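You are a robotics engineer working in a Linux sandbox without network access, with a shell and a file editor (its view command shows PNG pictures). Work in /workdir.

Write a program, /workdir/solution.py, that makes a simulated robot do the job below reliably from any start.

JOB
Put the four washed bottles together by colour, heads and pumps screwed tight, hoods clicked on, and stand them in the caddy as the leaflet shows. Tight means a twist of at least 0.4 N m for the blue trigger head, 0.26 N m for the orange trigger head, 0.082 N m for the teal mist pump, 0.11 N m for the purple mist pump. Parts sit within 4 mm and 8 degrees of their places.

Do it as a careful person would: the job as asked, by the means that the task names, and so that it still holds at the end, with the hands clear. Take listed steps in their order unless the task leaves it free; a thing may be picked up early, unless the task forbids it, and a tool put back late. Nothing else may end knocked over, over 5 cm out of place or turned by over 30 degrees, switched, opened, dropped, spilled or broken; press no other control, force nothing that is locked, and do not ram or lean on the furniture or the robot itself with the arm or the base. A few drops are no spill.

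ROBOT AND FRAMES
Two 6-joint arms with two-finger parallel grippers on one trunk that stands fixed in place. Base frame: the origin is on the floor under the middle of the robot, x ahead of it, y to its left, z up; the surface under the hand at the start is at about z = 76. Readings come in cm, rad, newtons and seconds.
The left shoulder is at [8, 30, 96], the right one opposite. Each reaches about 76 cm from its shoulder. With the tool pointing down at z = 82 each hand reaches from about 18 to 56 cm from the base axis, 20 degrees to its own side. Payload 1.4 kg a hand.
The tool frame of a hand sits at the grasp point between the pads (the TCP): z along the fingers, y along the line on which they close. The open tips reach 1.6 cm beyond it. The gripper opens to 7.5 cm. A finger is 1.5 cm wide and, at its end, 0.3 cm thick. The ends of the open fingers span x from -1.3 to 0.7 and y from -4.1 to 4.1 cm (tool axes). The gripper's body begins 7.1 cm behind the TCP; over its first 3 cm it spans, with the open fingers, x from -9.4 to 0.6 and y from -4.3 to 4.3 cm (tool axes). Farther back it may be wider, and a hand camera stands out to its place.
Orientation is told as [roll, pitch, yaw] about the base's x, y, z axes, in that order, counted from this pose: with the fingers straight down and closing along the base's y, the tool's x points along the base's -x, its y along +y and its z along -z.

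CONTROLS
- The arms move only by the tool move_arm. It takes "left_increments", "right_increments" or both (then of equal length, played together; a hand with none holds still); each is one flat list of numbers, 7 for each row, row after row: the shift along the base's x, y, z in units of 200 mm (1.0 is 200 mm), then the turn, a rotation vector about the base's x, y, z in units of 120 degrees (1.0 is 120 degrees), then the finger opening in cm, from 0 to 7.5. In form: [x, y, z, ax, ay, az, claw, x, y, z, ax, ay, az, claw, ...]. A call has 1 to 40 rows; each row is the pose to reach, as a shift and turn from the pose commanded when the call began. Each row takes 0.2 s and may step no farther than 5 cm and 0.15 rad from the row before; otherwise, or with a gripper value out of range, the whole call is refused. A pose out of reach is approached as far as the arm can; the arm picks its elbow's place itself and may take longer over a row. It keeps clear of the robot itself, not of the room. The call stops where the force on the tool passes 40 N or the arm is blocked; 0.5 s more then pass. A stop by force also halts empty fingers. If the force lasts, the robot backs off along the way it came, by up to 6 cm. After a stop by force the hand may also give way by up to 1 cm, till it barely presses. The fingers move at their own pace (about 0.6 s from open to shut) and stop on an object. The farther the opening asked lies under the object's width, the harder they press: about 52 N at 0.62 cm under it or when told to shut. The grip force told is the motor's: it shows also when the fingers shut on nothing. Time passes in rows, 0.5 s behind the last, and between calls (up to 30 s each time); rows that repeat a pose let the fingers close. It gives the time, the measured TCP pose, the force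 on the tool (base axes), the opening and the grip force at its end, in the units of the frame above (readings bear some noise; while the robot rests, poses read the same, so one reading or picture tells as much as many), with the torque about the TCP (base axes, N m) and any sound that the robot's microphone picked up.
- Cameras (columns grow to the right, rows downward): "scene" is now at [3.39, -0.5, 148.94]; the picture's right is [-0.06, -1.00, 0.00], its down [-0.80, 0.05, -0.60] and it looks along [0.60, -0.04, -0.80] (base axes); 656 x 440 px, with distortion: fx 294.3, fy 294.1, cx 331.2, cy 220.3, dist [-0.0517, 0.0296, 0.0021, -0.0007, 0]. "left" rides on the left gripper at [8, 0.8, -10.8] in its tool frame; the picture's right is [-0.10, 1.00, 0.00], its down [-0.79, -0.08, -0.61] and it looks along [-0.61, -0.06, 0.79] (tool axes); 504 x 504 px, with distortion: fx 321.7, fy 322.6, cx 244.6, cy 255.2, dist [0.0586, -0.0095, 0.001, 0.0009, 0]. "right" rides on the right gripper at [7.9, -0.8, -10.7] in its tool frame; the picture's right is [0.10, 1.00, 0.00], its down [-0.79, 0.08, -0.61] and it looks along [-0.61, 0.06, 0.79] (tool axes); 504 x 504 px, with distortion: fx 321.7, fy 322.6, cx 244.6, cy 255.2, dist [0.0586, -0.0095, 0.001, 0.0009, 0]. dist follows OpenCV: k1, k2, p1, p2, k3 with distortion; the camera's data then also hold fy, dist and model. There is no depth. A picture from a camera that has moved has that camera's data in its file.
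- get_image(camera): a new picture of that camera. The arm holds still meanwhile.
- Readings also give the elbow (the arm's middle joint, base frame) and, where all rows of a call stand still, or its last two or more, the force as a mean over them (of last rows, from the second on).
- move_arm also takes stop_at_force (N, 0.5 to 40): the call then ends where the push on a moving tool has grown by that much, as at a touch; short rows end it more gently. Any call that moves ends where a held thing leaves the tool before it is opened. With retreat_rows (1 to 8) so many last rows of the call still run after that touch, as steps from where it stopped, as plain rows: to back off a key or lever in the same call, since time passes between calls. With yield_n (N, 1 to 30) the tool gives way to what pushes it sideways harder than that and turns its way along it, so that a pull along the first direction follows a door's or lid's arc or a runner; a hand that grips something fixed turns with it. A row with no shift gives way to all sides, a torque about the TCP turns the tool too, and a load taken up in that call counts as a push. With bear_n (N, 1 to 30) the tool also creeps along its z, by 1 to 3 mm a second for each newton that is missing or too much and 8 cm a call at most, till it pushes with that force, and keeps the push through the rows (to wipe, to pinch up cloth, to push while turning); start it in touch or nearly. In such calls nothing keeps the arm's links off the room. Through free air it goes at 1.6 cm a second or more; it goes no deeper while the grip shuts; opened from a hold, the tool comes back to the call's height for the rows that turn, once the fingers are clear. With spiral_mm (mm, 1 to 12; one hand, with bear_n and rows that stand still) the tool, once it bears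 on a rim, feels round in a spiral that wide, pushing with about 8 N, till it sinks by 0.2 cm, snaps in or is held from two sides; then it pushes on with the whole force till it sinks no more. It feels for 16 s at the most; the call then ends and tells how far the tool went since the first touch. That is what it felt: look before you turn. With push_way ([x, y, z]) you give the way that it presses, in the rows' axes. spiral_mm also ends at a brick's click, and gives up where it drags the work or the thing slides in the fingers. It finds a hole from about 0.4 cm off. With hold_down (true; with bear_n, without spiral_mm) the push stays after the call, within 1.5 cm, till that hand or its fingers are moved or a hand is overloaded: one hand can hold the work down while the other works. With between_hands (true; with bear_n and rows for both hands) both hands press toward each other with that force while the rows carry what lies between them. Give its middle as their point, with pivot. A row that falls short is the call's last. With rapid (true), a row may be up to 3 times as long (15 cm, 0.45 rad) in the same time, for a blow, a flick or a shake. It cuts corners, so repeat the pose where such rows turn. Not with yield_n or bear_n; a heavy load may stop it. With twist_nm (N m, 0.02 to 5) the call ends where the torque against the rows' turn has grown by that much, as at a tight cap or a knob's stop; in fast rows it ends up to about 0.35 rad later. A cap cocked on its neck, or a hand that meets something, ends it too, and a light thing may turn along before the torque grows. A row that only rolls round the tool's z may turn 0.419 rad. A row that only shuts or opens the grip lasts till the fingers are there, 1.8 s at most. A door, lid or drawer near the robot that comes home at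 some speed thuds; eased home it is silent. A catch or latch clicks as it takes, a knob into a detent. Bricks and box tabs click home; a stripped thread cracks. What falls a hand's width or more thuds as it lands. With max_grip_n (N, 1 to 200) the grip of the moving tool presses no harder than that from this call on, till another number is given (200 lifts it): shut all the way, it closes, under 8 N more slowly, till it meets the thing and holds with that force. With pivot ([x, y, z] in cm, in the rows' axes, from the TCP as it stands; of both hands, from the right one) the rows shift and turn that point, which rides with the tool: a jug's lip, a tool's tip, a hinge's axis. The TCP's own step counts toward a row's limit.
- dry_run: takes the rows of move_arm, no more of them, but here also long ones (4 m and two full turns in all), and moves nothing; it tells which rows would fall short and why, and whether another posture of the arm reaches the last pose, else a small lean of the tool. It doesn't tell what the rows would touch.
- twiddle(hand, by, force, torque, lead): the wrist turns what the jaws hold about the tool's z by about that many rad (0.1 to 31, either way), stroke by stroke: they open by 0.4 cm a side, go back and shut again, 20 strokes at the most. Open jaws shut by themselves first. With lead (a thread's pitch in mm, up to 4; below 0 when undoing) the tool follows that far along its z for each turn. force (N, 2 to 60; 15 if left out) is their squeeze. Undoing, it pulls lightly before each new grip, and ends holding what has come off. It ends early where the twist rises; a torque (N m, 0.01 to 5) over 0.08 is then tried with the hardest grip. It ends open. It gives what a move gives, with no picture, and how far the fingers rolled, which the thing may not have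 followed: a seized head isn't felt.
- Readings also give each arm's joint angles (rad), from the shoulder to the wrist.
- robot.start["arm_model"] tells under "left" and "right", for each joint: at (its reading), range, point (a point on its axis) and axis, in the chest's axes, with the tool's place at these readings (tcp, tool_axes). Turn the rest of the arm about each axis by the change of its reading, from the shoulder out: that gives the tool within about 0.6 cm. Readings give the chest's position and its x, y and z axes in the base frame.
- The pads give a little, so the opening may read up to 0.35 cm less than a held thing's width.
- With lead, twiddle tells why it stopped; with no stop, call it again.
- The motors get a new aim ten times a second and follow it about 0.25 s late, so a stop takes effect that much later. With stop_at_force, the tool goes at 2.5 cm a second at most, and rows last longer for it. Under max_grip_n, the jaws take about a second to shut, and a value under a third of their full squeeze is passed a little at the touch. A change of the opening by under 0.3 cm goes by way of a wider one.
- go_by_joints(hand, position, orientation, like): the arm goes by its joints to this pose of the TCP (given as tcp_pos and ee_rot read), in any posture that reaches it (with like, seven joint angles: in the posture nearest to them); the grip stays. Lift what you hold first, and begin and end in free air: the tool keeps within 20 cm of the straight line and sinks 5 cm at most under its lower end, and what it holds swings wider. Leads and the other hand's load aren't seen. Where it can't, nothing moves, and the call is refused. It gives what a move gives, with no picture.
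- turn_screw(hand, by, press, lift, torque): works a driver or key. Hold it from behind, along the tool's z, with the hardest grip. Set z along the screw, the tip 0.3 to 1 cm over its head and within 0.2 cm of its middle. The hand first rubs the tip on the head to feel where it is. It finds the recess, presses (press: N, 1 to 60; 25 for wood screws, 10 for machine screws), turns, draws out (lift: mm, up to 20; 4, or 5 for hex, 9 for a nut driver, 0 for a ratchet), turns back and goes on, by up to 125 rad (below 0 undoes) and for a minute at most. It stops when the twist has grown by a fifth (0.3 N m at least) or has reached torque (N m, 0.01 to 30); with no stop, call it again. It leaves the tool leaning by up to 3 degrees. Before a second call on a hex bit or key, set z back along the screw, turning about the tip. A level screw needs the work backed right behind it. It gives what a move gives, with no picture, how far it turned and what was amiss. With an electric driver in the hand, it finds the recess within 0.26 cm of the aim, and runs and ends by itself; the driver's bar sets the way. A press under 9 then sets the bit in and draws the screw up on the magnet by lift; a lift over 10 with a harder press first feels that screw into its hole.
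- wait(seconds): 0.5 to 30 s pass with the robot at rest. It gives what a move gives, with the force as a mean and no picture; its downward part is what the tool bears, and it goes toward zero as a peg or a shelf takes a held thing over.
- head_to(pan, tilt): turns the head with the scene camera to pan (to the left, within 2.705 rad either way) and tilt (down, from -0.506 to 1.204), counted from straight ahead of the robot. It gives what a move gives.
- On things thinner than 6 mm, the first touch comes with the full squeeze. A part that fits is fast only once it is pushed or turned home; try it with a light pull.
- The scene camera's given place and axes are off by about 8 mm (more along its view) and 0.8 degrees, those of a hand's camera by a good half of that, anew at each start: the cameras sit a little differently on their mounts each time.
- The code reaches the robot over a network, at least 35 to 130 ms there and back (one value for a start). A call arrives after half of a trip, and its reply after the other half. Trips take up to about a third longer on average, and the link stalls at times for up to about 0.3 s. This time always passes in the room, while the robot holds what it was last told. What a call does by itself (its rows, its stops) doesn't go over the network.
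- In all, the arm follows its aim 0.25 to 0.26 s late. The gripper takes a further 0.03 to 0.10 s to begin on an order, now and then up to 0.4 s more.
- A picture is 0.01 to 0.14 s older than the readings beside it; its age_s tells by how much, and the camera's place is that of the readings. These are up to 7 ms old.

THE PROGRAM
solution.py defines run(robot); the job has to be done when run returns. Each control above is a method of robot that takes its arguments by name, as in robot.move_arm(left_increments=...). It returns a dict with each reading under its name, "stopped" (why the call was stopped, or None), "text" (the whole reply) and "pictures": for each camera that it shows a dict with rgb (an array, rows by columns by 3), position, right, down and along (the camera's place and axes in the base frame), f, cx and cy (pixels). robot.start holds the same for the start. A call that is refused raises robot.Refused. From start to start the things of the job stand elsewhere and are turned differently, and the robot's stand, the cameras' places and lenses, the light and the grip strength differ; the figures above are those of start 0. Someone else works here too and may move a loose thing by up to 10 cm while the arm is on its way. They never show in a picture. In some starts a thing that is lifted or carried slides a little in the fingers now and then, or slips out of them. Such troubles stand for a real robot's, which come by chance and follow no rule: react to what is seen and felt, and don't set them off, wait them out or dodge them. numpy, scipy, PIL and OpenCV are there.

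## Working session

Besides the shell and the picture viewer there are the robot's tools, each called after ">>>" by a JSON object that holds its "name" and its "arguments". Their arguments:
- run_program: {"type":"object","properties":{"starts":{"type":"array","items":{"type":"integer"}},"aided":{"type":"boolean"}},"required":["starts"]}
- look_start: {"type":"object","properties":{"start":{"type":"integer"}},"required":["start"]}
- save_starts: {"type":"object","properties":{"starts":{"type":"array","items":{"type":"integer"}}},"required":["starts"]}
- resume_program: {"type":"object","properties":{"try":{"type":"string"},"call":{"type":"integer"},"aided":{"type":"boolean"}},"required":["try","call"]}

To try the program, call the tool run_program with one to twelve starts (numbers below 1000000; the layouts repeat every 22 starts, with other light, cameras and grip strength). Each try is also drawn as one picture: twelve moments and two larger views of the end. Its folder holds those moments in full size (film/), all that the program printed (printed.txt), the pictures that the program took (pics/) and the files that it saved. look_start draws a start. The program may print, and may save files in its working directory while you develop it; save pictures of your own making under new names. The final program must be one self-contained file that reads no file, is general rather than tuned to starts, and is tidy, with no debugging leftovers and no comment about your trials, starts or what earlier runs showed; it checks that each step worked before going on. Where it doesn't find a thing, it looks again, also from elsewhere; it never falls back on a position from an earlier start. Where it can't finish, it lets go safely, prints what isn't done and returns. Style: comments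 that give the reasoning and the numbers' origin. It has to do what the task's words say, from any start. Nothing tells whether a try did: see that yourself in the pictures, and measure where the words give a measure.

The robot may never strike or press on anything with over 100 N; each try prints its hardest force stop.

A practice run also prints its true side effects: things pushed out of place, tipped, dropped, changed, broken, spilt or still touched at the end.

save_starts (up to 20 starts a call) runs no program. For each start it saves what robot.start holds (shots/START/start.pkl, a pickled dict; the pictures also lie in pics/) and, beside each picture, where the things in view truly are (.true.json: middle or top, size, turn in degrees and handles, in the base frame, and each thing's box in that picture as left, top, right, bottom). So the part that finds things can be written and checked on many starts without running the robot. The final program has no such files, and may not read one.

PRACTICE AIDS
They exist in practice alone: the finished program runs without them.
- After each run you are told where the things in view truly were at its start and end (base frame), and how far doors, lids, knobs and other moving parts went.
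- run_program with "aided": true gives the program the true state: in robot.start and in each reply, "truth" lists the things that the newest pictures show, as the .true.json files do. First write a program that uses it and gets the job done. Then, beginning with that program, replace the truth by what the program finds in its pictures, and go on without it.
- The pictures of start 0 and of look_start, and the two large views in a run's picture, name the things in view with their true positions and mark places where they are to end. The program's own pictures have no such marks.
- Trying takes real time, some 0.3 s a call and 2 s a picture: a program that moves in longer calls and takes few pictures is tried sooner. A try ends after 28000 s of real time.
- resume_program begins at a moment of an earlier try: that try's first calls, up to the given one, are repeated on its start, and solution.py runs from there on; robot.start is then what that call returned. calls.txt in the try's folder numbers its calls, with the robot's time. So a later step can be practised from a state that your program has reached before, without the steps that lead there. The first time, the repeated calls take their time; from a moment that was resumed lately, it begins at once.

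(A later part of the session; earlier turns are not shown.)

```bash
cd /workdir; cat src/a_geom.py src/b_arm.py src/c_models.py
```

```text
import itertools
from functools import cached_property, lru_cache

import cv2
import numpy as np
from scipy.spatial import ConvexHull
from scipy.spatial.transform import Rotation

cv2.setNumThreads(1)
RNG = np.random.default_rng(0)
DEG = np.pi / 180
UP = np.array([0.0, 0.0, 1.0])
norm = np.linalg.norm


class Failed(Exception):
    """A step did not work; the caller looks again and tries anew."""


# ---------------------------------------------------------------------------------------------
# Poses are 4 x 4 matrices in cm. Most helpers also take stacks of them.
# ---------------------------------------------------------------------------------------------

def unit(v):
    v = np.asarray(v, float)
    return v / np.maximum(norm(v, axis=-1, keepdims=True), 1e-9)


def rot(vector):
    vector = np.asarray(vector, float)
    return Rotation.from_rotvec(vector.reshape(-1, 3)).as_matrix().reshape(vector.shape + (3,))


def rotvec(R):
    return Rotation.from_matrix(R.reshape(-1, 3, 3)).as_rotvec().reshape(R.shape[:-1])


def pose(p=(0, 0, 0), R=np.eye(3)):
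    p, R = np.asarray(p, float), np.asarray(R, float)
    T = np.zeros(np.broadcast_shapes(p.shape[:-1], R.shape[:-2]) + (4, 4))
    T[..., :3, :3], T[..., :3, 3], T[..., 3, 3] = R, p, 1
    return T


def spin(axis, angle):
    """The pose that turns by angle about coordinate axis 0, 1 or 2."""
    angle = np.asarray(angle, float)
    T = np.zeros(angle.shape + (4, 4))
    i, j = (axis + 1) % 3, (axis + 2) % 3
    T[..., axis, axis] = T[..., 3, 3] = 1
    T[..., i, i] = T[..., j, j] = np.cos(angle)
    T[..., j, i], T[..., i, j] = np.sin(angle), -np.sin(angle)
    return T


def inv(T):
    R = np.swapaxes(T[..., :3, :3], -1, -2)
    return pose(-(R @ T[..., :3, 3:])[..., 0], R)


def carry(T, points):
    """Points of a body at pose T, in the frame that T is given in."""
    return points @ np.swapaxes(T[..., :3, :3], -1, -2) + T[..., None, :3, 3]


def at(T, point):
    return T[..., :3, :3] @ np.asarray(point, float) + T[..., :3, 3]


def shifted(T, by):
    return pose(by) @ T


def nudged(T, step, pivot):
    """T after a shift step[:3] and a turn step[3:] about pivot, both in the outer frame's axes."""
    R = rot(step[..., 3:])
    return pose(pivot + step[..., :3] - (R @ pivot[..., None])[..., 0], R) @ T


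def step_between(A, B, pivot):
    """The step with which nudged() takes A to B."""
    D = B @ inv(A)
    return np.concatenate([at(D, pivot) - pivot, rotvec(D[..., :3, :3])], -1)


def blend(A, B, parts):
    """Poses on the straight way from A to B."""
    pivot = A[:3, 3]
    return nudged(A, np.outer(parts, step_between(A, B, pivot)), pivot)


def swing(a, b):
    """The shortest rotation that takes direction a to b."""
    axis = np.cross(a, b)
    return rot(unit(axis) * np.arctan2(norm(axis, axis=-1), np.sum(a * b, -1))[..., None])


def angle(a, b):
    return np.arccos(np.clip(np.sum(unit(a) * unit(b), -1), -1, 1))


def wrap(a):
    return (a + np.pi) % (2 * np.pi) - np.pi


def spread(shift, turn):
    """Covariance of a step from its standard deviations in cm and degrees."""
    return np.diag(np.r_[np.ones(3) * shift, np.ones(3) * turn * DEG] ** 2)


# ---------------------------------------------------------------------------------------------
# Shapes are unions of convex solids. The same model serves for collision tests, for what hides
# what, and for the outlines that are matched with the pictures.
# ---------------------------------------------------------------------------------------------

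def box(xs, ys, zs):
    return np.array(list(itertools.product(xs, ys, zs)), float)


def ring(radius, z, centre=(0, 0), sides=20):
    a = np.arange(sides) * 2 * np.pi / sides
    return np.c_[centre[0] + radius * np.cos(a), centre[1] + radius * np.sin(a), np.full(sides, z)]


def lathe(profile, centre=(0, 0), sides=20):
    return np.vstack([ring(r, z, centre, sides) for r, z in profile])


def slab(outline, half_width):
    """An (x, z) outline drawn out to both sides along y."""
    return np.array([(x, y, z) for x, z in outline for y in (-half_width, half_width)], float)


def plate(xs, ys, zs, corner):
    """A box with rounded upright corners."""
    centres = itertools.product((xs[0] + corner, xs[1] - corner), (ys[0] + corner, ys[1] - corner))
    return np.vstack([ring(corner, z, c, 12) for c in centres for z in zs])


class Solid:
    def __init__(self, points, paint=''):
        hull = ConvexHull(points)
        self.paint, self.corners = paint, points[hull.vertices]
        self.low, self.high = points.min(0), points.max(0)
        self.planes = np.unique(hull.equations.round(4) + 0.0, axis=0)
        self.triangles, normals = points[hull.simplices], hull.equations[:, :3]
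        self.edges = []  # both ends, then the normals of both faces
        for face, others in enumerate(hull.neighbors):
            for k, other in enumerate(others):
                if face < other and normals[face] @ normals[other] < 0.9999:
                    ends = np.delete(self.triangles[face], k, 0)
                    self.edges.append([*ends, normals[face], normals[other]])

    def gap(self, points):
        """Distance to the solid, below zero inside. Off a corner it errs on the near side."""
        outside = norm(np.maximum(np.maximum(self.low - points, points - self.high), 0), axis=1)
        faces = (points @ self.planes[:, :3].T + self.planes[:, 3]).max(1)
        return np.where(faces > 0, np.maximum(faces, outside), faces)

    def entry(self, eye, rays, grow):
        """The multiple of each ray at which it enters the solid, or infinity."""
        found = np.full(len(rays), np.inf)
        middle = (self.low + self.high) / 2 - eye
        radius = norm(self.high - self.low) / 2 + abs(grow)
        near = np.flatnonzero(middle @ middle - (unit(rays) @ middle) ** 2 < radius ** 2)
        slope = rays[near] @ self.planes[:, :3].T
        slope[slope == 0] = 1e-9
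        t = (grow - self.planes[:, :3] @ eye - self.planes[:, 3]) / slope
        enter = np.where(slope < 0, t, -np.inf).max(1)
        leave = np.where(slope > 0, t, np.inf).min(1)
        found[near] = np.where((enter < leave) & (enter > 0), enter, np.inf)
        return found

    def skin(self, spacing):
        """Points about evenly spread over the surface, corners first."""
        dense = [self.corners]
        for a, b, c in self.triangles:
            n = int(2 * max(norm(b - a), norm(c - a), norm(c - b)) / spacing) + 2
            u, v = np.mgrid[0:1:n * 1j, 0:1:n * 1j].reshape(2, -1, 1)
            dense.append((a + u * (b - a) + v * (c - a))[(u + v)[:, 0] < 1.001])
        dense = np.vstack(dense)
        return dense[np.sort(np.unique(np.round(dense / spacing), axis=0, return_index=True)[1])]


class Shape:
    def __init__(self, solids, marks=()):
        """marks are closed lines on an upward face, such as a hole's rim."""
        self.solids = solids
        edges, paints = [], []
        for solid in filter(lambda s: s.paint, solids):
            # Where two solids of one paint butt, nothing shows.
            a, b, n1, n2 = np.array(solid.edges).transpose(1, 0, 2)
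            shown = np.ones(len(a), bool)
            for other in solids:
                if other is not solid and other.paint == solid.paint:
                    for way in (1, -1):
                        shown &= other.gap((a + b) / 2 + 0.03 * way * unit(n1 - n2)) > -0.005
            edges += list(itertools.compress(solid.edges, shown))
            paints += [solid.paint] * shown.sum()
        for line in marks:
            edges += [[a, b, UP, UP] for a, b in zip(line, np.roll(line, 1, 0))]
            paints += ['mark'] * len(line)
        self.edges, self.paints = np.array(edges).reshape(-1, 4, 3), np.array(paints)
        bend = np.sum(self.edges[:, 2] * self.edges[:, 3], 1)
        self.sharp = (bend < np.cos(55 * DEG)) | (self.paints == 'mark')
        self.corners = np.vstack([s.corners for s in solids])
        self.low, self.high = self.corners.min(0), self.corners.max(0)
        bulk = np.vstack([s.corners for s in solids if s.paint != 'tube'])
        self.centre = (bulk.min(0) + bulk.max(0)) / 2 * UP

    def gap(self, T, points, reach=3.0):
        """Distance of each point from the shape at pose T, capped at reach."""
        found = np.full(len(points), reach)
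        outer = carry(T, self.corners)
        near = np.flatnonzero(within(points, outer.min(0) - reach, outer.max(0) + reach))
        local = carry(inv(T), points[near])
        for solid in self.solids if len(near) else ():
            inside = within(local, solid.low - reach, solid.high + reach)
            found[near[inside]] = np.minimum(found[near[inside]], solid.gap(local[inside]))
        return found

    def entry(self, T, eye, rays, grow=0.0):
        eye, rays = at(inv(T), eye), rays @ T[:3, :3]
        return np.min([s.entry(eye, rays, grow) for s in self.solids], 0)

    def outline(self, eye, step):
        """Points on the silhouette and the creases that face eye, step rad apart as it sees them,
        with their edge's direction, the way out of the solid and the paint inside the edge."""
        a, b, n1, n2 = self.edges.transpose(1, 0, 2)
        faces1, faces2 = np.sum(n1 * (eye - a), 1) > 0, np.sum(n2 * (eye - a), 1) > 0
        rim = faces1 != faces2
        span = np.where(rim | (self.sharp & faces1), angle(a - eye, b - eye), 0)
        ends = np.cumsum(span)
        stops = np.arange(step / 2, ends[-1], step)
        i = np.searchsorted(ends, stops)
        part = 1 - (ends[i] - stops) / span[i]
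        far_a, far_b = norm(a[i] - eye, axis=1), norm(b[i] - eye, axis=1)
        part = (part * far_a / (part * far_a + (1 - part) * far_b))[:, None]
        return (a[i] + part * (b[i] - a[i]), unit(b[i] - a[i]), n1[i] + n2[i],
                np.where(rim[i], self.paints[i], 'crease'))

    @lru_cache(None)
    def skin(self, spacing):
        return np.vstack([s.skin(spacing) for s in self.solids])


def within(points, low, high):
    inside = (points[:, 2] > low[2]) & (points[:, 2] < high[2])
    for k in (0, 1):
        inside &= (points[:, k] > low[k]) & (points[:, k] < high[k])
    return inside


# ---------------------------------------------------------------------------------------------
# Arm kinematics. Lengths and joint ranges are those of robot.start["arm_model"]; the joint that
# cannot move is left out. A yaw joint carries three parallel pitch joints, then a side bend and
# a roll whose axes meet in the wrist point, so the inverse has a closed form.
# ---------------------------------------------------------------------------------------------

SIDE = {'left': 1, 'right': -1}
OTHER = {'left': 'right', 'right': 'left'}
JOINT_LOW = np.array([-2.583, -1.536, 0.035, -1.536, 0.035, -2.059])
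JOINT_HIGH = np.array([3.019, 2.059, 3.054, 1.536, 3.107, 2.059])
UPPER_ARM, FOREARM, FOREARM_KINK, WRIST_LINK = 26.4, 25.22, 0.2402, 7.39
WRIST = np.array([-4.37, 0, -16.66])  # the wrist point in the tool frame
TOOL_DOWN = np.diag([-1.0, 1, -1, 1])


def chain(hand, q):
    """Shoulder, elbow, last pitch joint and wrist point, and the tool's pose."""
    q, s = np.moveaxis(np.asarray(q, float), -1, 0), SIDE[hand]
    azimuth, pitch = -s * q[0], q[1] + q[2] + q[3]

    def link(length, a):
        return length * np.stack([np.sin(a) * np.cos(azimuth), np.sin(a) * np.sin(azimuth), np.cos(a)], -1)
    links = [link(2, np.pi / 2 + 0 * pitch) + [6, 30 * s, 96], link(UPPER_ARM, q[1]),
             link(FOREARM, q[1] + q[2] - FOREARM_KINK), link(WRIST_LINK, pitch)]
    joints = np.cumsum(np.stack(links, -2), -2)
    T = spin(2, azimuth) @ spin(1, pitch - np.pi) @ spin(0, s * (q[4] - np.pi / 2)) @ spin(2, s * q[5]) @ TOOL_DOWN
    T[..., :3, 3] = joints[..., 3, :] - T[..., :3, :3] @ WRIST
    return joints, T


def forward(hand, q):
    return chain(hand, q)[1]


def inverse(hand, T):
    """Joint angles for a tool pose. Out of reach, the elbow comes out beyond its range."""
    s = SIDE[hand]
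    x, y, h = np.moveaxis(at(T, WRIST) - [6, 30 * s, 96], -1, 0)
    azimuth = np.arctan2(y, x)
    local = spin(2, -azimuth) @ T
    pitch = np.arctan2(local[..., 0, 2], local[..., 2, 2]) % (2 * np.pi)
    bend = np.arcsin(np.clip(local[..., 1, 2], -1, 1))
    rest = spin(0, -bend) @ spin(1, np.pi - pitch) @ local @ TOOL_DOWN
    r, h = np.hypot(x, y) - 2 - WRIST_LINK * np.sin(pitch), h - WRIST_LINK * np.cos(pitch)
    fold = (r * r + h * h - UPPER_ARM ** 2 - FOREARM ** 2) / (2 * UPPER_ARM * FOREARM)
    elbow = np.arccos(np.clip(fold, -1, 1))
    shoulder = np.arctan2(r, h) - np.arctan2(FOREARM * np.sin(elbow), UPPER_ARM + FOREARM * np.cos(elbow))
    elbow = np.where(fold < 1, elbow + FOREARM_KINK, -fold)
    return np.stack([-s * azimuth, shoulder, elbow, pitch - shoulder - elbow, np.pi / 2 + s * bend,
                     s * np.arctan2(rest[..., 1, 0], rest[..., 0, 0])], -1)


def leeway(q):
    """How far, in rad, a posture is from a joint's end, a straight elbow or the wrist's dead point."""
    ends = np.minimum(q - JOINT_LOW, JOINT_HIGH - q).min(-1)
    return np.minimum(ends, np.minimum((q[..., 2] - FOREARM_KINK - 0.1) * 0.6, 1.4 - abs(q[..., 4] - np.pi / 2)))


# ---------------------------------------------------------------------------------------------
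# The robot's own shape, in the tool frame, as measured in pictures of it.
# ---------------------------------------------------------------------------------------------

def finger(side):
    """One finger with its inner face at y = 0. A section is z, then the spans in x and y."""
    sections = [box(xs, np.multiply(ys, side), [z]) for z, xs, ys in (
        (1.40, (-0.60, 0.68), (-0.03, 0.22)), (-1.42, (-2.94, 0.80), (0.05, 0.63)),
        (-5.07, (-5.96, 0.82), (0.16, 2.13)), (-5.9, (-7.4, 0.82), (0.2, 2.4)), (-8.5, (-9.5, 0.82), (0.2, 2.4)))]
    shape = Shape([Solid(np.vstack(sections[0:2]), 'dark'), Solid(np.vstack(sections[1:3]), 'dark'),
                   Solid(np.vstack(sections[2:]))])
    shape.sharp[:] = False  # black on black: only the silhouette shows
    return shape


FINGERS = {side: finger(side) for side in (1, -1)}
PALM = Shape([Solid(box((-9.4, 0.9), (-4.4, 4.4), (-9.3, -6.3))),
              Solid(lathe([(3.0, -20), (3.0, -9)], WRIST[:2], 12))])
MOUNT = {hand: pose([7.96, 0.79 * s, -10.73]) @ spin(2, 0.0997 * s) @ spin(1, -0.6575) @ spin(2, np.pi / 2)
         for hand, s in SIDE.items()}
CAMERA_BODY = {hand: Shape([Solid(carry(MOUNT[hand], box((-1.4, 1.4), (-1.4, 1.4), (-1.7, 0.6)))),
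                            Solid(box((-2, 7.5), (-1.2, 1.2), (-11.7, -10.3)))]) for hand in SIDE}


def fingers(T, opening):
    return [(shape, T @ pose([0, side * opening / 2, 0])) for side, shape in FINGERS.items()]


# ---------------------------------------------------------------------------------------------
# The furniture of the job, in the kit frame: the origin lies on the floor under the caddy's
# middle. Mat, racks, leaflet and tray keep their places round the caddy. Sizes are measured
# from pictures, to about half a millimetre.
# ---------------------------------------------------------------------------------------------

BENCH_TOP, MAT_TOP, CADDY_FLOOR, CADDY_TOP = 76.0, 76.6, 77.4, 80.2
MAT_X, MAT_Y = (-17, 13), (-38, 38)
BENCH_X, BENCH_Y = (-20.5, 51), (-78, 62)
# The leaflet's order from left to right, with each hole's y and radius.
HOLES = {'blue': (10.2, 2.9), 'teal': (2.8, 2.0), 'purple': (-2.8, 1.7), 'orange': (-10.2, 2.65)}


def rack(xs, ys, top):
    legs = [Solid(box(xs, (y - 0.2, y + 0.2), (MAT_TOP, top - 0.4)), 'leg') for y in (ys[0] + 0.45, ys[1] - 0.45)]
    return Shape([Solid(plate(xs, ys, (top - 0.4, top), 0.4), 'grey')] + legs)


CADDY = Shape([Solid(plate((-4.12, 4.12), (-14, 14), (CADDY_TOP - 0.05, CADDY_TOP), 0.8), 'white'),
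               Solid(box((-4.0, 4.0), (-13.7, 13.7), (MAT_TOP, CADDY_TOP - 0.05)))],
              [ring(radius, CADDY_TOP, (0, y), 32) for y, radius in HOLES.values()])
PUMP_RACK = rack((-6.2, -1.8), (-30, -17), 84.4)
HEAD_RACK = rack((4.3, 8.7), (-36, -16), 86.6)
MAT = Shape([Solid(box(MAT_X, MAT_Y, (MAT_TOP - 0.05, MAT_TOP)), 'mat')])
LEAFLET = Shape([Solid(slab([(14.3, 76.7), (29.3, 102.7), (29.35, 102.65), (14.35, 76.65)], 21.1) - [0, 15, 0], 'white'),
                 Solid(slab([(14.5, 76), (29.3, 102), (33.7, 76)], 20.8) - [0, 15, 0])])
TRAY_POSE = pose([21.7, -54.3, 0]) @ spin(2, 3 * DEG)
TRAY_RIM = Shape([Solid(plate((-12.15, 12.15), (-16.7, 16.7), (77.92, 77.97), 2.3), 'tray')])
TRAY = Shape([Solid(box(xs, ys, (BENCH_TOP, top))) for xs, ys, top in (
    ((-12.1, -11.2), (-16.5, 16.5), 78), ((11.2, 12.1), (-16.5, 16.5), 78), ((-12, 12), (-16.7, -15.7), 78),
    ((-12, 12), (15.7, 16.7), 78), ((-12, 12), (-16.5, 16.5), 76.3))])
BENCH = Shape([Solid(box(BENCH_X, BENCH_Y, (BENCH_TOP - 0.05, BENCH_TOP)), 'bench')])
HOME = np.eye(4)
FURNITURE = [(shape, HOME) for shape in (CADDY, PUMP_RACK, HEAD_RACK, LEAFLET)]
LANDMARKS = FURNITURE + [(MAT, HOME), (BENCH, HOME), (TRAY_RIM, TRAY_POSE)]
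# Sponge, basin, funnel, soap, beaker and brush as generous drums, then the wall and the side table.
CLUTTER = [(Shape([Solid(lathe([(radius, BENCH_TOP), (radius, BENCH_TOP + height)], (x, y), 10))]), HOME)
           for x, y, radius, height in ((20.5, 53, 6.3, 3.5), (43, 47, 14, 11), (36, 11, 4.5, 10),
                                        (46, 21.5, 4.5, 17), (47, -56, 4.5, 11), (46, -69, 6, 5))]
CLUTTER += [(Shape([Solid(box(*spans))]), HOME) for spans in (((51, 70), (-99, 99), (70, 170)),
                                                              ((-20, 20), (62, 99), (70, 88)))]
FIXTURES = FURNITURE + CLUTTER + [(TRAY, TRAY_POSE)]


def ground(points, border=0.0):
    """Height of the mat or the bench under points."""
    x, y = points[..., 0], points[..., 1]
    on_mat = (x > MAT_X[0] - border) & (x < MAT_X[1] + border) & (abs(y) < MAT_Y[1] + border)
    return np.where(on_mat, MAT_TOP, BENCH_TOP)


# ---------------------------------------------------------------------------------------------
# The parts. Each has its z along its axis, from a bottle's bottom or the lower rim of a collar
# or hood; a trigger head's nozzle points along its x.
# ---------------------------------------------------------------------------------------------

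# Profile as (radius, z), then the neck's radius and the height of its lip.
BODIES = {
    'blue': ([(2.3, 0), (2.82, 0.5), (2.82, 4.9), (2.73, 6.5), (2.19, 8.3), (1.43, 10.3)], 1.21, 11.75),
    'orange': ([(2.03, 0), (2.56, 0.5), (2.56, 4.9), (2.46, 6.5), (2.08, 8.3), (1.39, 10.25)], 1.21, 11.75),
    'teal': ([(1.53, 0), (1.91, 0.4), (1.91, 6.1), (1.76, 6.6), (1.3, 7.1), (0.8, 7.5)], 0.74, 8.85),
    'purple': ([(1.23, 0), (1.62, 0.4), (1.62, 6.05), (1.56, 6.6), (1.23, 7.1), (0.8, 7.5)], 0.74, 8.85)}
CLOSURE = {'teal': 'pump', 'purple': 'pump', 'blue': 'head', 'orange': 'head'}
TUBE = {'pump': 6.8, 'head': 9.1}
SEAT = {'pump': 7.72, 'head': 10.25}  # a tight collar's lower rim above the bottle's bottom
LOOSE = {'pump': 8.1, 'head': 10.9}  # the same before the thread takes
HOOD_SEAT = SEAT['pump'] + 1.42


def pieces(kind, colour):
    """A part's solids as (points, paint), and its handles as (what, lowest z, highest z, width)."""
    if kind == 'body':
        profile, neck, lip = BODIES[colour]
        return ([(lathe(profile), colour), (lathe([(neck, profile[-1][1]), (neck, lip)]), colour)],
                [('body', 0.6, 6.3, 2 * profile[1][0]), ('neck', profile[-1][1] + 0.1, lip, 2 * neck)])
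    if kind == 'hood':
        return [(lathe([(1.09, 0), (1.09, 2.33)]), colour)], [('hood', 0, 2.33, 2.18)]
    if kind == 'pump':
        return ([(lathe([(1.17, 0), (1.17, 1.32), (1.05, 1.44)]), colour),
                 (lathe([(0.9, 1.44), (0.9, 1.76), (0.57, 1.93)]), 'white'),
                 (lathe([(0.57, 1.93), (0.57, 3.2)], sides=12), 'white'),
                 (lathe([(0.15, -TUBE[kind]), (0.15, 0)], sides=8), 'tube')],
                [('collar', 0, 1.35, 2.34)])
    shroud = [(-3.26, 3.75), (-3.23, 4.21), (-1.21, 5.16), (3.55, 5.16), (3.55, 4.12), (0.5, 3.56), (-1.5, 3.5)]
    knee = [(2.99, 2.1), (2.45, 2.0)]
    return ([(lathe([(1.66, 0), (1.66, 1.57), (1.51, 1.72)]), colour),
             (lathe([(1.06, 1.72), (0.95, 3.12)], sides=14), 'white'), (slab(shroud, 0.88), 'white'),
             (box((3.55, 4.5), (-0.61, 0.61), (4.22, 5.14)), colour),
             (slab([(2.21, 3.8), (3.1, 3.8)] + knee, 0.5), colour),
             (slab(knee + [(3.06, 0.99), (4.05, 0.23), (4.27, 0.45)], 0.5), colour),
             (lathe([(0.2, -TUBE[kind]), (0.2, 0)], sides=8), 'tube')],
            [('collar', 0, 1.6, 3.32), ('shroud', 3.6, 5.16, 1.76), ('tube', -TUBE[kind], -0.5, 0.4)])


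@lru_cache(None)
def model(colour, kinds):
    """The shape of one part, or of a bottle with further parts on it, with its handles."""
    solids, handles, marks = [], [], []
    for k, kind in enumerate(kinds):
        z = SEAT.get(kind, HOOD_SEAT) if k else 0
        own, grips = pieces(kind, colour)
        hidden = (('tube',) if k else ()) + (('white',) if 'hood' in kinds else ())
        solids += [Solid(points + z * UP, paint) for points, paint in own if paint not in hidden]
        handles += [(what, low + z, high + z, width) for what, low, high, width in grips
                    if len(kinds) == 1 or what in ('body', 'collar', 'shroud')]
    if kinds == ('body',):
        marks = [ring(BODIES[colour][1] - 0.06, BODIES[colour][2])]
    shape = Shape(solids, marks)
    shape.handles = handles
    return shape
```

```bash
cd /workdir; cat src/d_view.py src/e_calib.py src/f_cell.py
```

```text
# ---------------------------------------------------------------------------------------------
# Pictures, and fitting a shape's outline to them
# ---------------------------------------------------------------------------------------------

def camera_pose(picture):
    u, _, v = np.linalg.svd(np.c_[picture['right'], picture['down'], picture['along']])
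    return pose(picture['position'], u @ v)


def sample(image, uv):
    """Bilinear values of an image at a 2-D array of pixel places."""
    return cv2.remap(image, uv.astype(np.float32), None, cv2.INTER_LINEAR, borderMode=cv2.BORDER_REPLICATE)


def lookup(image, uv):
    """Nearest values of an image at any array of pixel places; the border counts for all beyond."""
    u = np.clip(uv[..., 0] + 0.5, 0, image.shape[1] - 1).astype(np.int32)
    v = np.clip(uv[..., 1] + 0.5, 0, image.shape[0] - 1).astype(np.int32)
    return image[v, u]


def chroma(rgb):
    """Red against green, blue against both, and brightness; as logarithms, so shade hardly tells."""
    r, g, b = np.moveaxis(np.log(rgb + 12), -1, 0)
    return np.stack([r - g, b - (r + g) / 2, (r + g + b) / 3], -1)


def ramp(x, low, high):
    return np.clip((x - low) / (high - low), 0, 1)


# The mat is the reference against each camera's colour cast; white lies this far from it. Round
# white, each colour has its hue and the saturation at which it parts from tray, rack and mat.
WHITE = np.float32([-0.12, 0.19, 0])
HUES = {'teal': (158, 0.2), 'blue': (113, 0.28), 'purple': (66, 0.18), 'orange': (-50, 0.45)}


class View:
    """An undistorted picture with its camera's pose."""

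    def __init__(self, picture, camera):
        self.pose, self.f = camera, picture['f']
        self.centre = np.array([picture['cx'], picture['cy']])
        lens = np.array([[self.f, 0, picture['cx']], [0, picture['fy'], picture['cy']], [0, 0, 1]])
        ideal = lens.copy()
        ideal[1, 1] = self.f
        self.size = np.array(picture['rgb'].shape[1::-1])
        maps = cv2.initUndistortRectifyMap(lens, np.array(picture['dist'], float), None, ideal,
                                           tuple(self.size), cv2.CV_32FC1)
        self.rgb = cv2.remap(np.float32(picture['rgb']), *maps, cv2.INTER_LINEAR, borderMode=cv2.BORDER_REPLICATE)
        # Logarithms make an edge equally strong in light and in shade. Colour counts more than
        # brightness, since shadows change only the latter.
        r, g, b = cv2.split(np.log(cv2.GaussianBlur(self.rgb, (0, 0), 0.7) + 30))
        self.tones = cv2.merge([(r + g + b) / 3, 1.3 * (r - g), 1.3 * (b - (r + g) / 2)])
        # A patch of pure black is no part of the room, and its border is no edge.
        self.lit = cv2.erode(np.uint8(cv2.blur(self.rgb.max(2), (9, 9)) > 2.5), np.ones((21, 21))) > 0
        self.robot, self.cache = [], {}  # robot: (shape, pose in the camera's frame) of what it saw of itself

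    def project(self, points):
        local = carry(inv(self.pose), points)
        depth = np.maximum(local[..., 2], 1e-3)
        return local[..., :2] / depth[..., None] * self.f + self.centre, depth

    def rays(self, uv):
        return np.c_[(uv - self.centre) / self.f, np.ones(len(uv))] @ self.pose[:3, :3].T

    def shows(self, points, blockers, border=4):
        """Which points lie in the picture with nothing in front of them."""
        uv, depth = self.project(points)
        seen = (depth > 2) & (uv > border).all(1) & (uv < self.size - border).all(1) & lookup(self.lit, uv)
        eye = self.pose[:3, 3]
        for shape, T, grow in blockers + [(s, self.pose @ T, grow) for s, T, grow in self.robot]:
            i = np.flatnonzero(seen)
            seen[i] = shape.entry(T, eye, points[i] - eye, grow) > 1
        return seen

    def find_mat(self, blockers, otherwise):
        """The mat's chroma in this picture, if enough of it shows."""
        points = box(np.arange(-16, 13, 1.5), np.arange(-37, 38, 1.5), [MAT_TOP])
        points = points[self.shows(points, blockers)]
        self.mat = np.median(chroma(lookup(self.rgb, self.project(points)[0])), 0) if len(points) > 60 else otherwise
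        return self.mat

    @cached_property
    def tints(self):
        return np.float32(chroma(cv2.GaussianBlur(self.rgb, (0, 0), 0.8)) - self.mat - WHITE)

    def paint(self, colour):
        """How surely each pixel has that colour, from 0 to 1."""
        if colour not in self.cache:
            (x, y, light), (hue, least) = cv2.split(self.tints), HUES[colour]
            self.cache[colour] = (ramp(abs(wrap(np.arctan2(y, x) - hue * DEG)), 30 * DEG, 17 * DEG)
                                  * ramp(np.hypot(x, y), least - 0.06, least + 0.06) * ramp(light, -1.7, -1.4))
        return self.cache[colour]

    def edge_field(self, blur):
        """Thinned edges as complex numbers of twice their normal's angle, blurred. Matched with an
        outline's direction it is about 1 on an edge and averages out in print and other clutter."""
        if 'edges' not in self.cache:
            gx, gy = (cv2.Sobel(self.tones, cv2.CV_32F, *d, scale=1 / 8) for d in ((1, 0), (0, 1)))
            field = np.dstack([(gx * gx - gy * gy).sum(2), 2 * (gx * gy).sum(2)])
            power = cv2.magnitude(field[..., 0], field[..., 1]) + 1e-9
            strength = np.sqrt(power)
            ridge = np.clip((strength - 0.75 * cv2.blur(strength, (7, 7))) / (strength + 0.02), 0, 1)
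            self.cache['edges'] = field * (ridge / power)[..., None]
        if blur not in self.cache:
            field = cv2.GaussianBlur(self.cache['edges'], (0, 0), blur) * (1.6 * blur)
            field /= np.maximum(1, cv2.magnitude(field[..., 0], field[..., 1]))[..., None]
            field[[0, -1]] = field[:, [0, -1]] = 0
            self.cache[blur] = field[..., 0] + 1j * field[..., 1]
        return self.cache[blur]


class Trace:
    """The visible outline of some shapes in one view, and how it moves when they take a step."""

    def __init__(self, view, parts, pivot, blockers, pixels):
        self.view, eye, found = view, view.pose[:3, 3], []
        for shape, T in parts:
            points, along, out, paints = shape.outline(at(inv(T), eye), pixels / view.f)
            found.append((carry(T, points), along @ T[:3, :3].T, out @ T[:3, :3].T, paints))
        points, along, out, paints = map(np.concatenate, zip(*found))
        seen = view.shows(points, [(s, T, -0.03) for s, T in parts] + blockers)
        self.share = seen.mean() if len(seen) else 0
        self.points, self.along, out, self.paints = points[seen], along[seen], out[seen], paints[seen]
        self.uv, depth = view.project(self.points)
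        R = view.pose[:3, :3].T
        lens = (view.f * R[:2] - (self.uv - view.centre)[:, :, None] * R[2]) / depth[:, None, None]
        self.motion = np.concatenate([lens, np.cross((self.points - pivot)[:, None], lens)], 2)
        normal = unit((lens @ self.along[..., None])[:, ::-1, 0] * [1, -1])
        self.normal = normal * np.where(np.sum(normal * (lens @ out[..., None])[..., 0], 1) < 0, -1, 1)[:, None]
        self.slope = (self.normal[:, None] @ self.motion)[:, 0]

    def match(self, steps, blur):
        """Summed edge support for each of many trial steps."""
        uv = self.uv + (steps @ self.motion.reshape(-1, 6).T).reshape(len(steps), -1, 2)
        way = (self.normal[:, 0] - 1j * self.normal[:, 1]).astype(np.complex64) ** 2
        return (lookup(self.view.edge_field(blur), uv) @ way).real

    def profiles(self, reach):
        """Edge likelihood along each point's normal, in half pixels."""
        offsets = np.arange(-reach - 0.5, reach + 0.6, 0.5)
        uv = self.uv[:, None] + offsets[:, None] * self.normal[:, None]
        aside = 1.2 * self.normal[:, None, ::-1] * [1, -1]
        tones = sum(sample(self.view.tones, uv + k * aside) for k in (-1, 0, 1)) / 3
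        change = norm(tones[:, 2:] - tones[:, :-2], axis=2)
        crest = (change / cv2.dilate(change, np.ones((1, 9))).clip(1e-6)) ** 4
        return offsets[1:-1], crest * change ** 2 / (change ** 2 + 0.03 ** 2)


class Fit:
    """Moves parts (shapes with poses) as one body till their outline lies on the views' edges.

    cover is the covariance of the first guess, as a step about pivot. A wide one starts with a
    random search on blurred edges; the last stages settle to a fraction of a pixel. The results
    are move (the rigid correction), weight (its inverse covariance from the pictures alone),
    count (outline points in view) and support (the share of them that found an edge).
    """

    def __init__(self, views, parts, pivot, cover, blockers=(), pixels=5):
        self.views, self.parts, self.pivot, self.pixels = views, parts, pivot, pixels
        self.blockers, self.prior = list(blockers), np.linalg.inv(cover)
        self.move, self.weight, self.count, self.support = np.eye(4), np.zeros((6, 6)), 0, 0.0
        if self.trace():
            self.search(cover)
        for widths in ((3, 2, 1.5), (1.5, 1, 0.8, 0.8)):
            if self.trace():
                self.settle(widths)

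    def trace(self):
        self.step = step_between(np.eye(4), self.move, self.pivot)
        self.here = at(self.move, self.pivot)
        parts = [(shape, self.move @ T) for shape, T in self.parts]
        self.traces = [Trace(v, parts, self.here, self.blockers, self.pixels) for v in self.views]
        self.traces = [t for t in self.traces if len(t.uv) > 5]
        self.count = sum(len(t.uv) for t in self.traces)
        return self.count > 10

    def search(self, cover):
        slope = np.vstack([t.slope for t in self.traces])
        mean = np.zeros(6)
        for _ in range(8):
            pixels = np.sqrt(np.mean(np.sum(slope @ cover * slope, 1)))
            if pixels < 1.3:
                break
            blur = 8 if pixels > 16 else 4 if pixels > 6 else 2
            steps = mean + RNG.normal(size=(400, 6)) @ np.linalg.cholesky(cover).T
            steps[0] = mean
            # Neighbouring points err together, so the whole outline counts as 150 witnesses at most.
            score = sum(t.match(steps, blur) for t in self.traces) * min(1, 150 / self.count)
            best = steps[np.argsort(0.5 * np.sum(steps @ self.prior * steps, 1) - score)[:20]]
            mean, cover = (best[0] + best[:8].mean(0)) / 2, 0.6 * np.cov(best.T) + 0.15 * cover
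        self.move = nudged(self.move, mean, self.here)

    def settle(self, widths):
        offsets, likely = zip(*(t.profiles(2.5 * widths[0] + 1) for t in self.traces))
        offsets, likely = offsets[0], np.vstack(likely)
        slope, step = np.vstack([t.slope for t in self.traces]), np.zeros(6)
        for width in np.repeat(widths, 2):
            pull = likely * np.exp(-0.5 * ((offsets - (slope @ step)[:, None]) / width) ** 2)
            total = pull.sum(1) + 1e-9
            trust = (total / (total + 0.6)) ** 2 * min(1, 150 / self.count) / width ** 2
            self.weight = slope.T * trust @ slope
            step = np.linalg.solve(self.weight + self.prior,
                                   slope.T @ (trust * (pull @ offsets) / total) - self.prior @ self.step)
        self.found = total > 0.7
        self.support = self.found.mean()
        self.move = nudged(self.move, step, self.here)


# ---------------------------------------------------------------------------------------------
# Where a hand truly is. The readings are off by degrees, mostly as if each joint's zero were
# wrong, so a Kalman filter learns those offsets from every picture that shows the furniture.
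# ---------------------------------------------------------------------------------------------

class Calibration:
    """The state: joint offsets, a step of the arm's foot, a step of the tool, and the joints'
    play, which is forgotten as they move on. The spreads are those seen over many postures."""

    PLAY = 0.13 * DEG

    def __init__(self, hand, base):
        self.hand, self.base, self.mount = hand, base, MOUNT[hand]
        self.state, self.last = np.zeros(24), np.zeros(6)
        self.cover = np.diag(np.r_[[1.4 * DEG] * 4, [2 * DEG] * 2, [1.1] * 3, [0.5 * DEG] * 3,
                                   [0.06] * 3, [0.25 * DEG] * 3, [self.PLAY] * 6] ** 2)
        # Whatever the offsets, the fingertips are read nearly right in the middle of the workspace.
        q = inverse(hand, pose([40, 25 * SIDE[hand], 88]) @ TOOL_DOWN)
        self.learn(q, self.tool(q), np.linalg.inv(spread([0.9, 0.9, 0.6], 30)), self.tool(q)[:3, 3])

    def frames(self, state):
        return nudged(self.base, state[6:12], at(self.base, [40, 15 * SIDE[self.hand], 90])), \
            nudged(HOME, state[12:18], np.zeros(3)), state[:6] + state[18:]

    def tool(self, q, state=None):
        foot, tip, offsets = self.frames(self.state if state is None else state)
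        return foot @ forward(self.hand, q + offsets) @ tip

    def body(self, q):
        """The places of the joints and the tool's pose, for one posture or many."""
        foot, tip, offsets = self.frames(self.state)
        joints, T = chain(self.hand, q + offsets)
        return carry(foot, joints), foot @ T @ tip

    def posture(self, T):
        """The joint readings at which the tool truly is at T."""
        foot, tip, offsets = self.frames(self.state)
        return inverse(self.hand, inv(foot) @ T @ inv(tip)) - offsets

    def moved_to(self, q):
        keep = np.r_[np.ones(18), np.exp(-abs(q - self.last) / 0.15)]
        self.state, self.last = self.state * keep, q
        self.cover = self.cover * np.outer(keep, keep) + np.diag((1 - keep ** 2) * self.PLAY ** 2)

    def slope(self, q, pivot):
        T = self.tool(q)
        trials = np.array([self.tool(q, self.state + 1e-4 * e) for e in np.eye(24)])
        return step_between(T, trials, pivot).T / 1e-4

    def doubt(self, q, pivot):
        """Covariance of the tool's pose, as a step about pivot."""
        slope = self.slope(q, pivot)
        return slope @ self.cover @ slope.T

    def learn(self, q, T, weight, pivot):
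        slope = self.slope(q, pivot)
        gain = self.cover @ slope.T @ np.linalg.inv(weight @ slope @ self.cover @ slope.T + np.eye(6)) @ weight
        self.state = self.state + gain @ step_between(self.tool(q), T, pivot)
        self.cover = self.cover - gain @ slope @ self.cover
        self.cover = (self.cover + self.cover.T) / 2


# ---------------------------------------------------------------------------------------------
# The robot and what is known of the things round it
# ---------------------------------------------------------------------------------------------

FULL_OPEN = 7.5
PARKED = np.array([-0.9, -0.2, 1.7, 1.0, 1.57, 0.0])  # raised and swung aside, off the scene camera's view
# The plate that carries the arms, with the margin that the robot keeps from it, both shoulders
# and the camera mast, in the base frame.
TRUNK = Shape([Solid(box((-12, 17.4), (-45, 45), (70, 86.2)))]
              + [Solid(lathe([(radius, 70), (radius, top)], centre, 10))
                 for centre, radius, top in (((6, 30), 7, 101), ((6, -30), 7, 101), ((-3, 0), 7, 160))])
# The finger racks fill the foot of a hand camera's picture from side to side.
FINGER_RACKS = Shape([Solid(box((-9, 1), (-12, 12), (-9, -6.3)))])


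class Thing:
    """A loose part. A bottle's kinds grow as further parts go on it."""

    def __init__(self, colour, kind):
        self.colour, self.kinds = colour, (kind,)
        self.pose = None
        self.cover = spread(0.5, 5)  # covariance of the pose, as a step about the thing's middle
        self.inspected = self.tight = self.stowed = False

    def __str__(self):
        return f"{self.colour} {'bottle' if len(self.kinds) > 1 else self.kinds[0]}"

    @property
    def shape(self):
        return model(self.colour, self.kinds)

    @property
    def middle(self):
        return at(self.pose, self.shape.centre)

    @property
    def round(self):
        return 'head' not in self.kinds


class Arm(Calibration):
    def __init__(self, hand, base):
        super().__init__(hand, base)
        self.claw = FULL_OPEN  # the opening last asked for
        self.held = self.grip = None  # the thing in the fingers and its pose in the tool frame

    def read(self, reply):
        def value(name):
            return np.array(reply[f'{self.hand}_{name}'], float)
        self.reading = pose(value('tcp_pos'), Rotation.from_euler('xyz', value('ee_rot')).as_matrix()) @ TOOL_DOWN
        self.q = np.delete(value('joint angles'), 2)
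        self.opening = float(value('opening'))
        self.force, self.torque = value('ft_force'), value('torque')
        self.moved_to(self.q)
        self.locate()

    def locate(self):
        self.pose = self.tool(self.q)
        if self.held:
            self.held.pose = self.pose @ self.grip

    def shapes(self, q=None, opening=None):
        """The arm as an obstacle."""
        joints, T = self.body(self.q if q is None else q)
        motor = joints[3] + np.outer([3.5, 9], self.motor_way(joints))
        links = [(joints[0], joints[1], 4.5), (joints[1], joints[2], 4), (joints[2], joints[3], 3.8), (*motor, 3.8)]
        found = [(rod(round(norm(b - a)), radius), pose(a, swing(UP, unit(b - a)))) for a, b, radius in links]
        return found + fingers(T, self.opening if opening is None else opening) + [(PALM, T), (CAMERA_BODY[self.hand], T)]

    def motor_way(self, joints):
        """The side bend's motor stands off the wrist point along that joint's axis."""
        across = unit(np.cross(joints[..., 1, :] - joints[..., 0, :], joints[..., 2, :] - joints[..., 1, :]))
        return np.cross(unit(joints[..., 3, :] - joints[..., 2, :]), across)


@lru_cache(None)
def rod(length, radius):
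    return Shape([Solid(lathe([(radius, -1), (radius, length + 1)], sides=8))])


class Cell:
    """Moves the arms, takes pictures, and keeps the poses of arms and things in the kit frame."""

    def __init__(self, robot):
        self.robot = robot
        self.things = [Thing(colour, kind) for colour, closure in CLOSURE.items()
                       for kind in ('body', closure, 'hood')[:3 if closure == 'pump' else 2]]
        self.mats = dict.fromkeys(('scene', *SIDE), np.float32([0.16, -0.29, 4.3]))  # each camera's last view of the mat
        self.wary = False  # something is lost, and may stand anywhere
        self.arms = {hand: Arm(hand, HOME) for hand in SIDE}
        self.read(robot.start)

    def read(self, reply):
        self.reply = reply
        for arm in self.arms.values():
            arm.read(reply)
        return reply

    def note(self, *what):  # DEV
        pass  # DEV

    def other(self, arm):
        return self.arms[OTHER[arm.hand]]

    def loose(self, *without):
        return [(t.shape, t.pose) for t in self.things if t.pose is not None and t not in without]

    def play(self, arm, postures, **options):
        """Runs through postures, one a row. Returns why the robot stopped, or None."""
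        poses = forward(arm.hand, postures)
        while len(poses):
            # A call ends before half a turn, where its rotation vectors would flip.
            turns = rotvec(poses[:40, :3, :3] @ arm.reading[:3, :3].T)
            count = int(np.argmax(np.r_[norm(turns, axis=1) > 2.9, True]))
            rows = np.c_[(poses[:count, :3, 3] - arm.reading[:3, 3]) / 20, turns[:count] / (120 * DEG),
                         np.full(count, arm.claw)]
            self.read(self.robot.move_arm(**{f'{arm.hand}_increments': rows.ravel().tolist()}, **options))
            if self.reply['stopped'] or 'out of reach' in self.reply['text']:
                return self.reply['stopped'] or 'out of reach'
            poses = poses[count:]

    def follow(self, arm, path, speed=1.0, **options):
        """Follows a dense path of postures. At speed 1 a row goes 3.5 cm or 0.12 rad, well inside
        the rows' limits; the first and last rows are shorter, so as not to fling what is held."""
        path = np.vstack([arm.q, path])
        T = forward(arm.hand, path)
        turns = norm(rotvec(T[1:, :3, :3] @ np.swapaxes(T[:-1, :3, :3], 1, 2)), axis=1)
        effort = np.max([norm(np.diff(T[:, :3, 3], axis=0), axis=1) / 3.5, turns / 0.12,
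                         abs(np.diff(path, axis=0)).max(1) / 0.16], 0)
        effort = np.r_[0, np.cumsum(effort + 1e-9)] / speed
        steps = np.r_[0.5, np.ones(max(0, int(np.ceil(effort[-1])) - 1)), 0.5]
        stops = np.cumsum(steps) / steps.sum() * effort[-1]
        return self.play(arm, np.transpose([np.interp(stops, effort, joint) for joint in path.T]), **options)

    def line(self, arm, T, speed=0.35, **options):
        """Moves the tool straight to T."""
        path = arm.posture(blend(arm.pose, T, np.linspace(0, 1, 25)[1:]))
        if leeway(path).min() < min(0, leeway(arm.q)) - 0.02:
            raise Failed(f'the {arm.hand} arm cannot go straight there')
        return self.follow(arm, path, speed, **options)

    def settle(self, arm, T, tolerance=0.1):
        """The soft joints stop short; rows count from the last command, so asking for the rest
        helps. A joint that breaks loose tends to overshoot, hence not all of the rest."""
        for part in (0.9, 0.7, 0.7):
            error = step_between(arm.pose, T, T[:3, 3])
            if norm(error[:3]) < tolerance and norm(error[3:]) < 0.7 * DEG:
                break
            self.line(arm, blend(arm.pose, T, [part])[0])

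    def jaws(self, arm, opening, force=200):
        arm.claw = float(np.clip(opening, 0, FULL_OPEN))
        self.read(self.robot.move_arm(**{f'{arm.hand}_increments': [0] * 6 + [arm.claw]}, max_grip_n=force))

    def picture(self, camera):
        return self.robot.get_image(camera=camera)['pictures'][camera]

    def hand_view(self, arm):
        """A picture from a hand. The furniture in it tells where that hand truly is."""
        view = View(self.picture(arm.hand), arm.pose @ arm.mount)
        tool = inv(arm.mount)
        view.robot = [(s, T, 0.12) for s, T in fingers(tool, arm.opening) + [(PALM, tool), (FINGER_RACKS, tool)]]
        blockers = [(s, T, 0.2) for s, T in self.loose() + self.other(arm).shapes()]
        pivot = arm.pose[:3, 3]
        doubt = 1.5 * arm.doubt(arm.q, pivot)
        tries = 4 if np.trace(doubt[:3, :3]) > 0.3 else 1
        fit = max((Fit([view], LANDMARKS, pivot, doubt, blockers) for _ in range(tries)), key=lambda f: f.support)
        if fit.support > 0.6 and fit.count > 50:
            arm.learn(arm.q, inv(fit.move) @ arm.pose, fit.weight / 2, pivot)
            arm.locate()
        view.pose = arm.pose @ arm.mount
        self.dress(view, [self.other(arm)])
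        self.mats[arm.hand] = view.find_mat([(s, T, 0.3) for s, T in FURNITURE + self.loose()], self.mats[arm.hand])
        return view

    def dress(self, view, arms):
        """Notes which parts of the robot stand in a view's way."""
        view.robot += [(s, inv(view.pose) @ T, 0.3) for arm in arms for s, T in arm.shapes()]

    def scene_view(self):
        picture = self.picture('scene')
        view = View(picture, self.arms['left'].base @ camera_pose(picture))
        self.dress(view, self.arms.values())
        blockers = [(s, T, 0.2) for s, T in self.loose()]
        fit = max((Fit([view], LANDMARKS, view.pose[:3, 3], spread(0.8, 0.8), blockers) for _ in range(2)),
                  key=lambda f: f.support)
        if fit.support > 0.6:
            view.pose = inv(fit.move) @ view.pose
        self.mats['scene'] = view.find_mat([(s, T, 0.3) for s, T in FURNITURE + self.loose()], self.mats['scene'])
        return view

    def find_kit(self):
        """Finds the caddy and its surroundings anywhere in front of the robot, and so the robot's
        place in the kit frame. The bench is level, which leaves x, y and the turn."""
        picture = self.picture('scene')
        view = View(picture, camera_pose(picture))
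        self.dress(view, self.arms.values())
        best = None
        for x, y in itertools.product((42, 49, 56), (-19, -12, -5, 2, 9)):
            kit = pose([x, y, 0])
            for cover in (spread([3, 3, 0.6], [0.6, 0.6, 2]), spread(0.6, 0.6)):
                fit = Fit([view], [(s, kit @ T) for s, T in LANDMARKS], at(kit, 78 * UP), cover)
                kit = fit.move @ kit
            if best is None or fit.support > best[0]:
                best = fit.support, kit
        if best[0] < 0.7:
            return False
        camera = inv(best[1]) @ view.pose
        turn = spin(2, rotvec(best[1][:3, :3].T)[2])
        base = shifted(turn, (camera[:3, 3] - at(turn, view.pose[:3, 3])) * [1, 1, 0])
        self.arms = {hand: Arm(hand, base) for hand in SIDE}
        self.read(self.reply)
        return True

    def find_fingers(self, arm):
        """A hand camera sits up to a centimetre from its nominal place; the open fingers show how."""
        view = View(self.picture(arm.hand), MOUNT[arm.hand])
        roots = [(Shape([Solid(box((-9.4, 1.5), (-9, 9), (-9, -5)))]), HOME, 0)]
        fit = max((Fit([view], fingers(HOME, arm.opening), view.pose[:3, 3], spread(0.45, 0.4), roots, 3)
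                   for _ in range(4)), key=lambda f: f.support)
        arm.mount = inv(fit.move) @ view.pose
        return fit.support > 0.85
```

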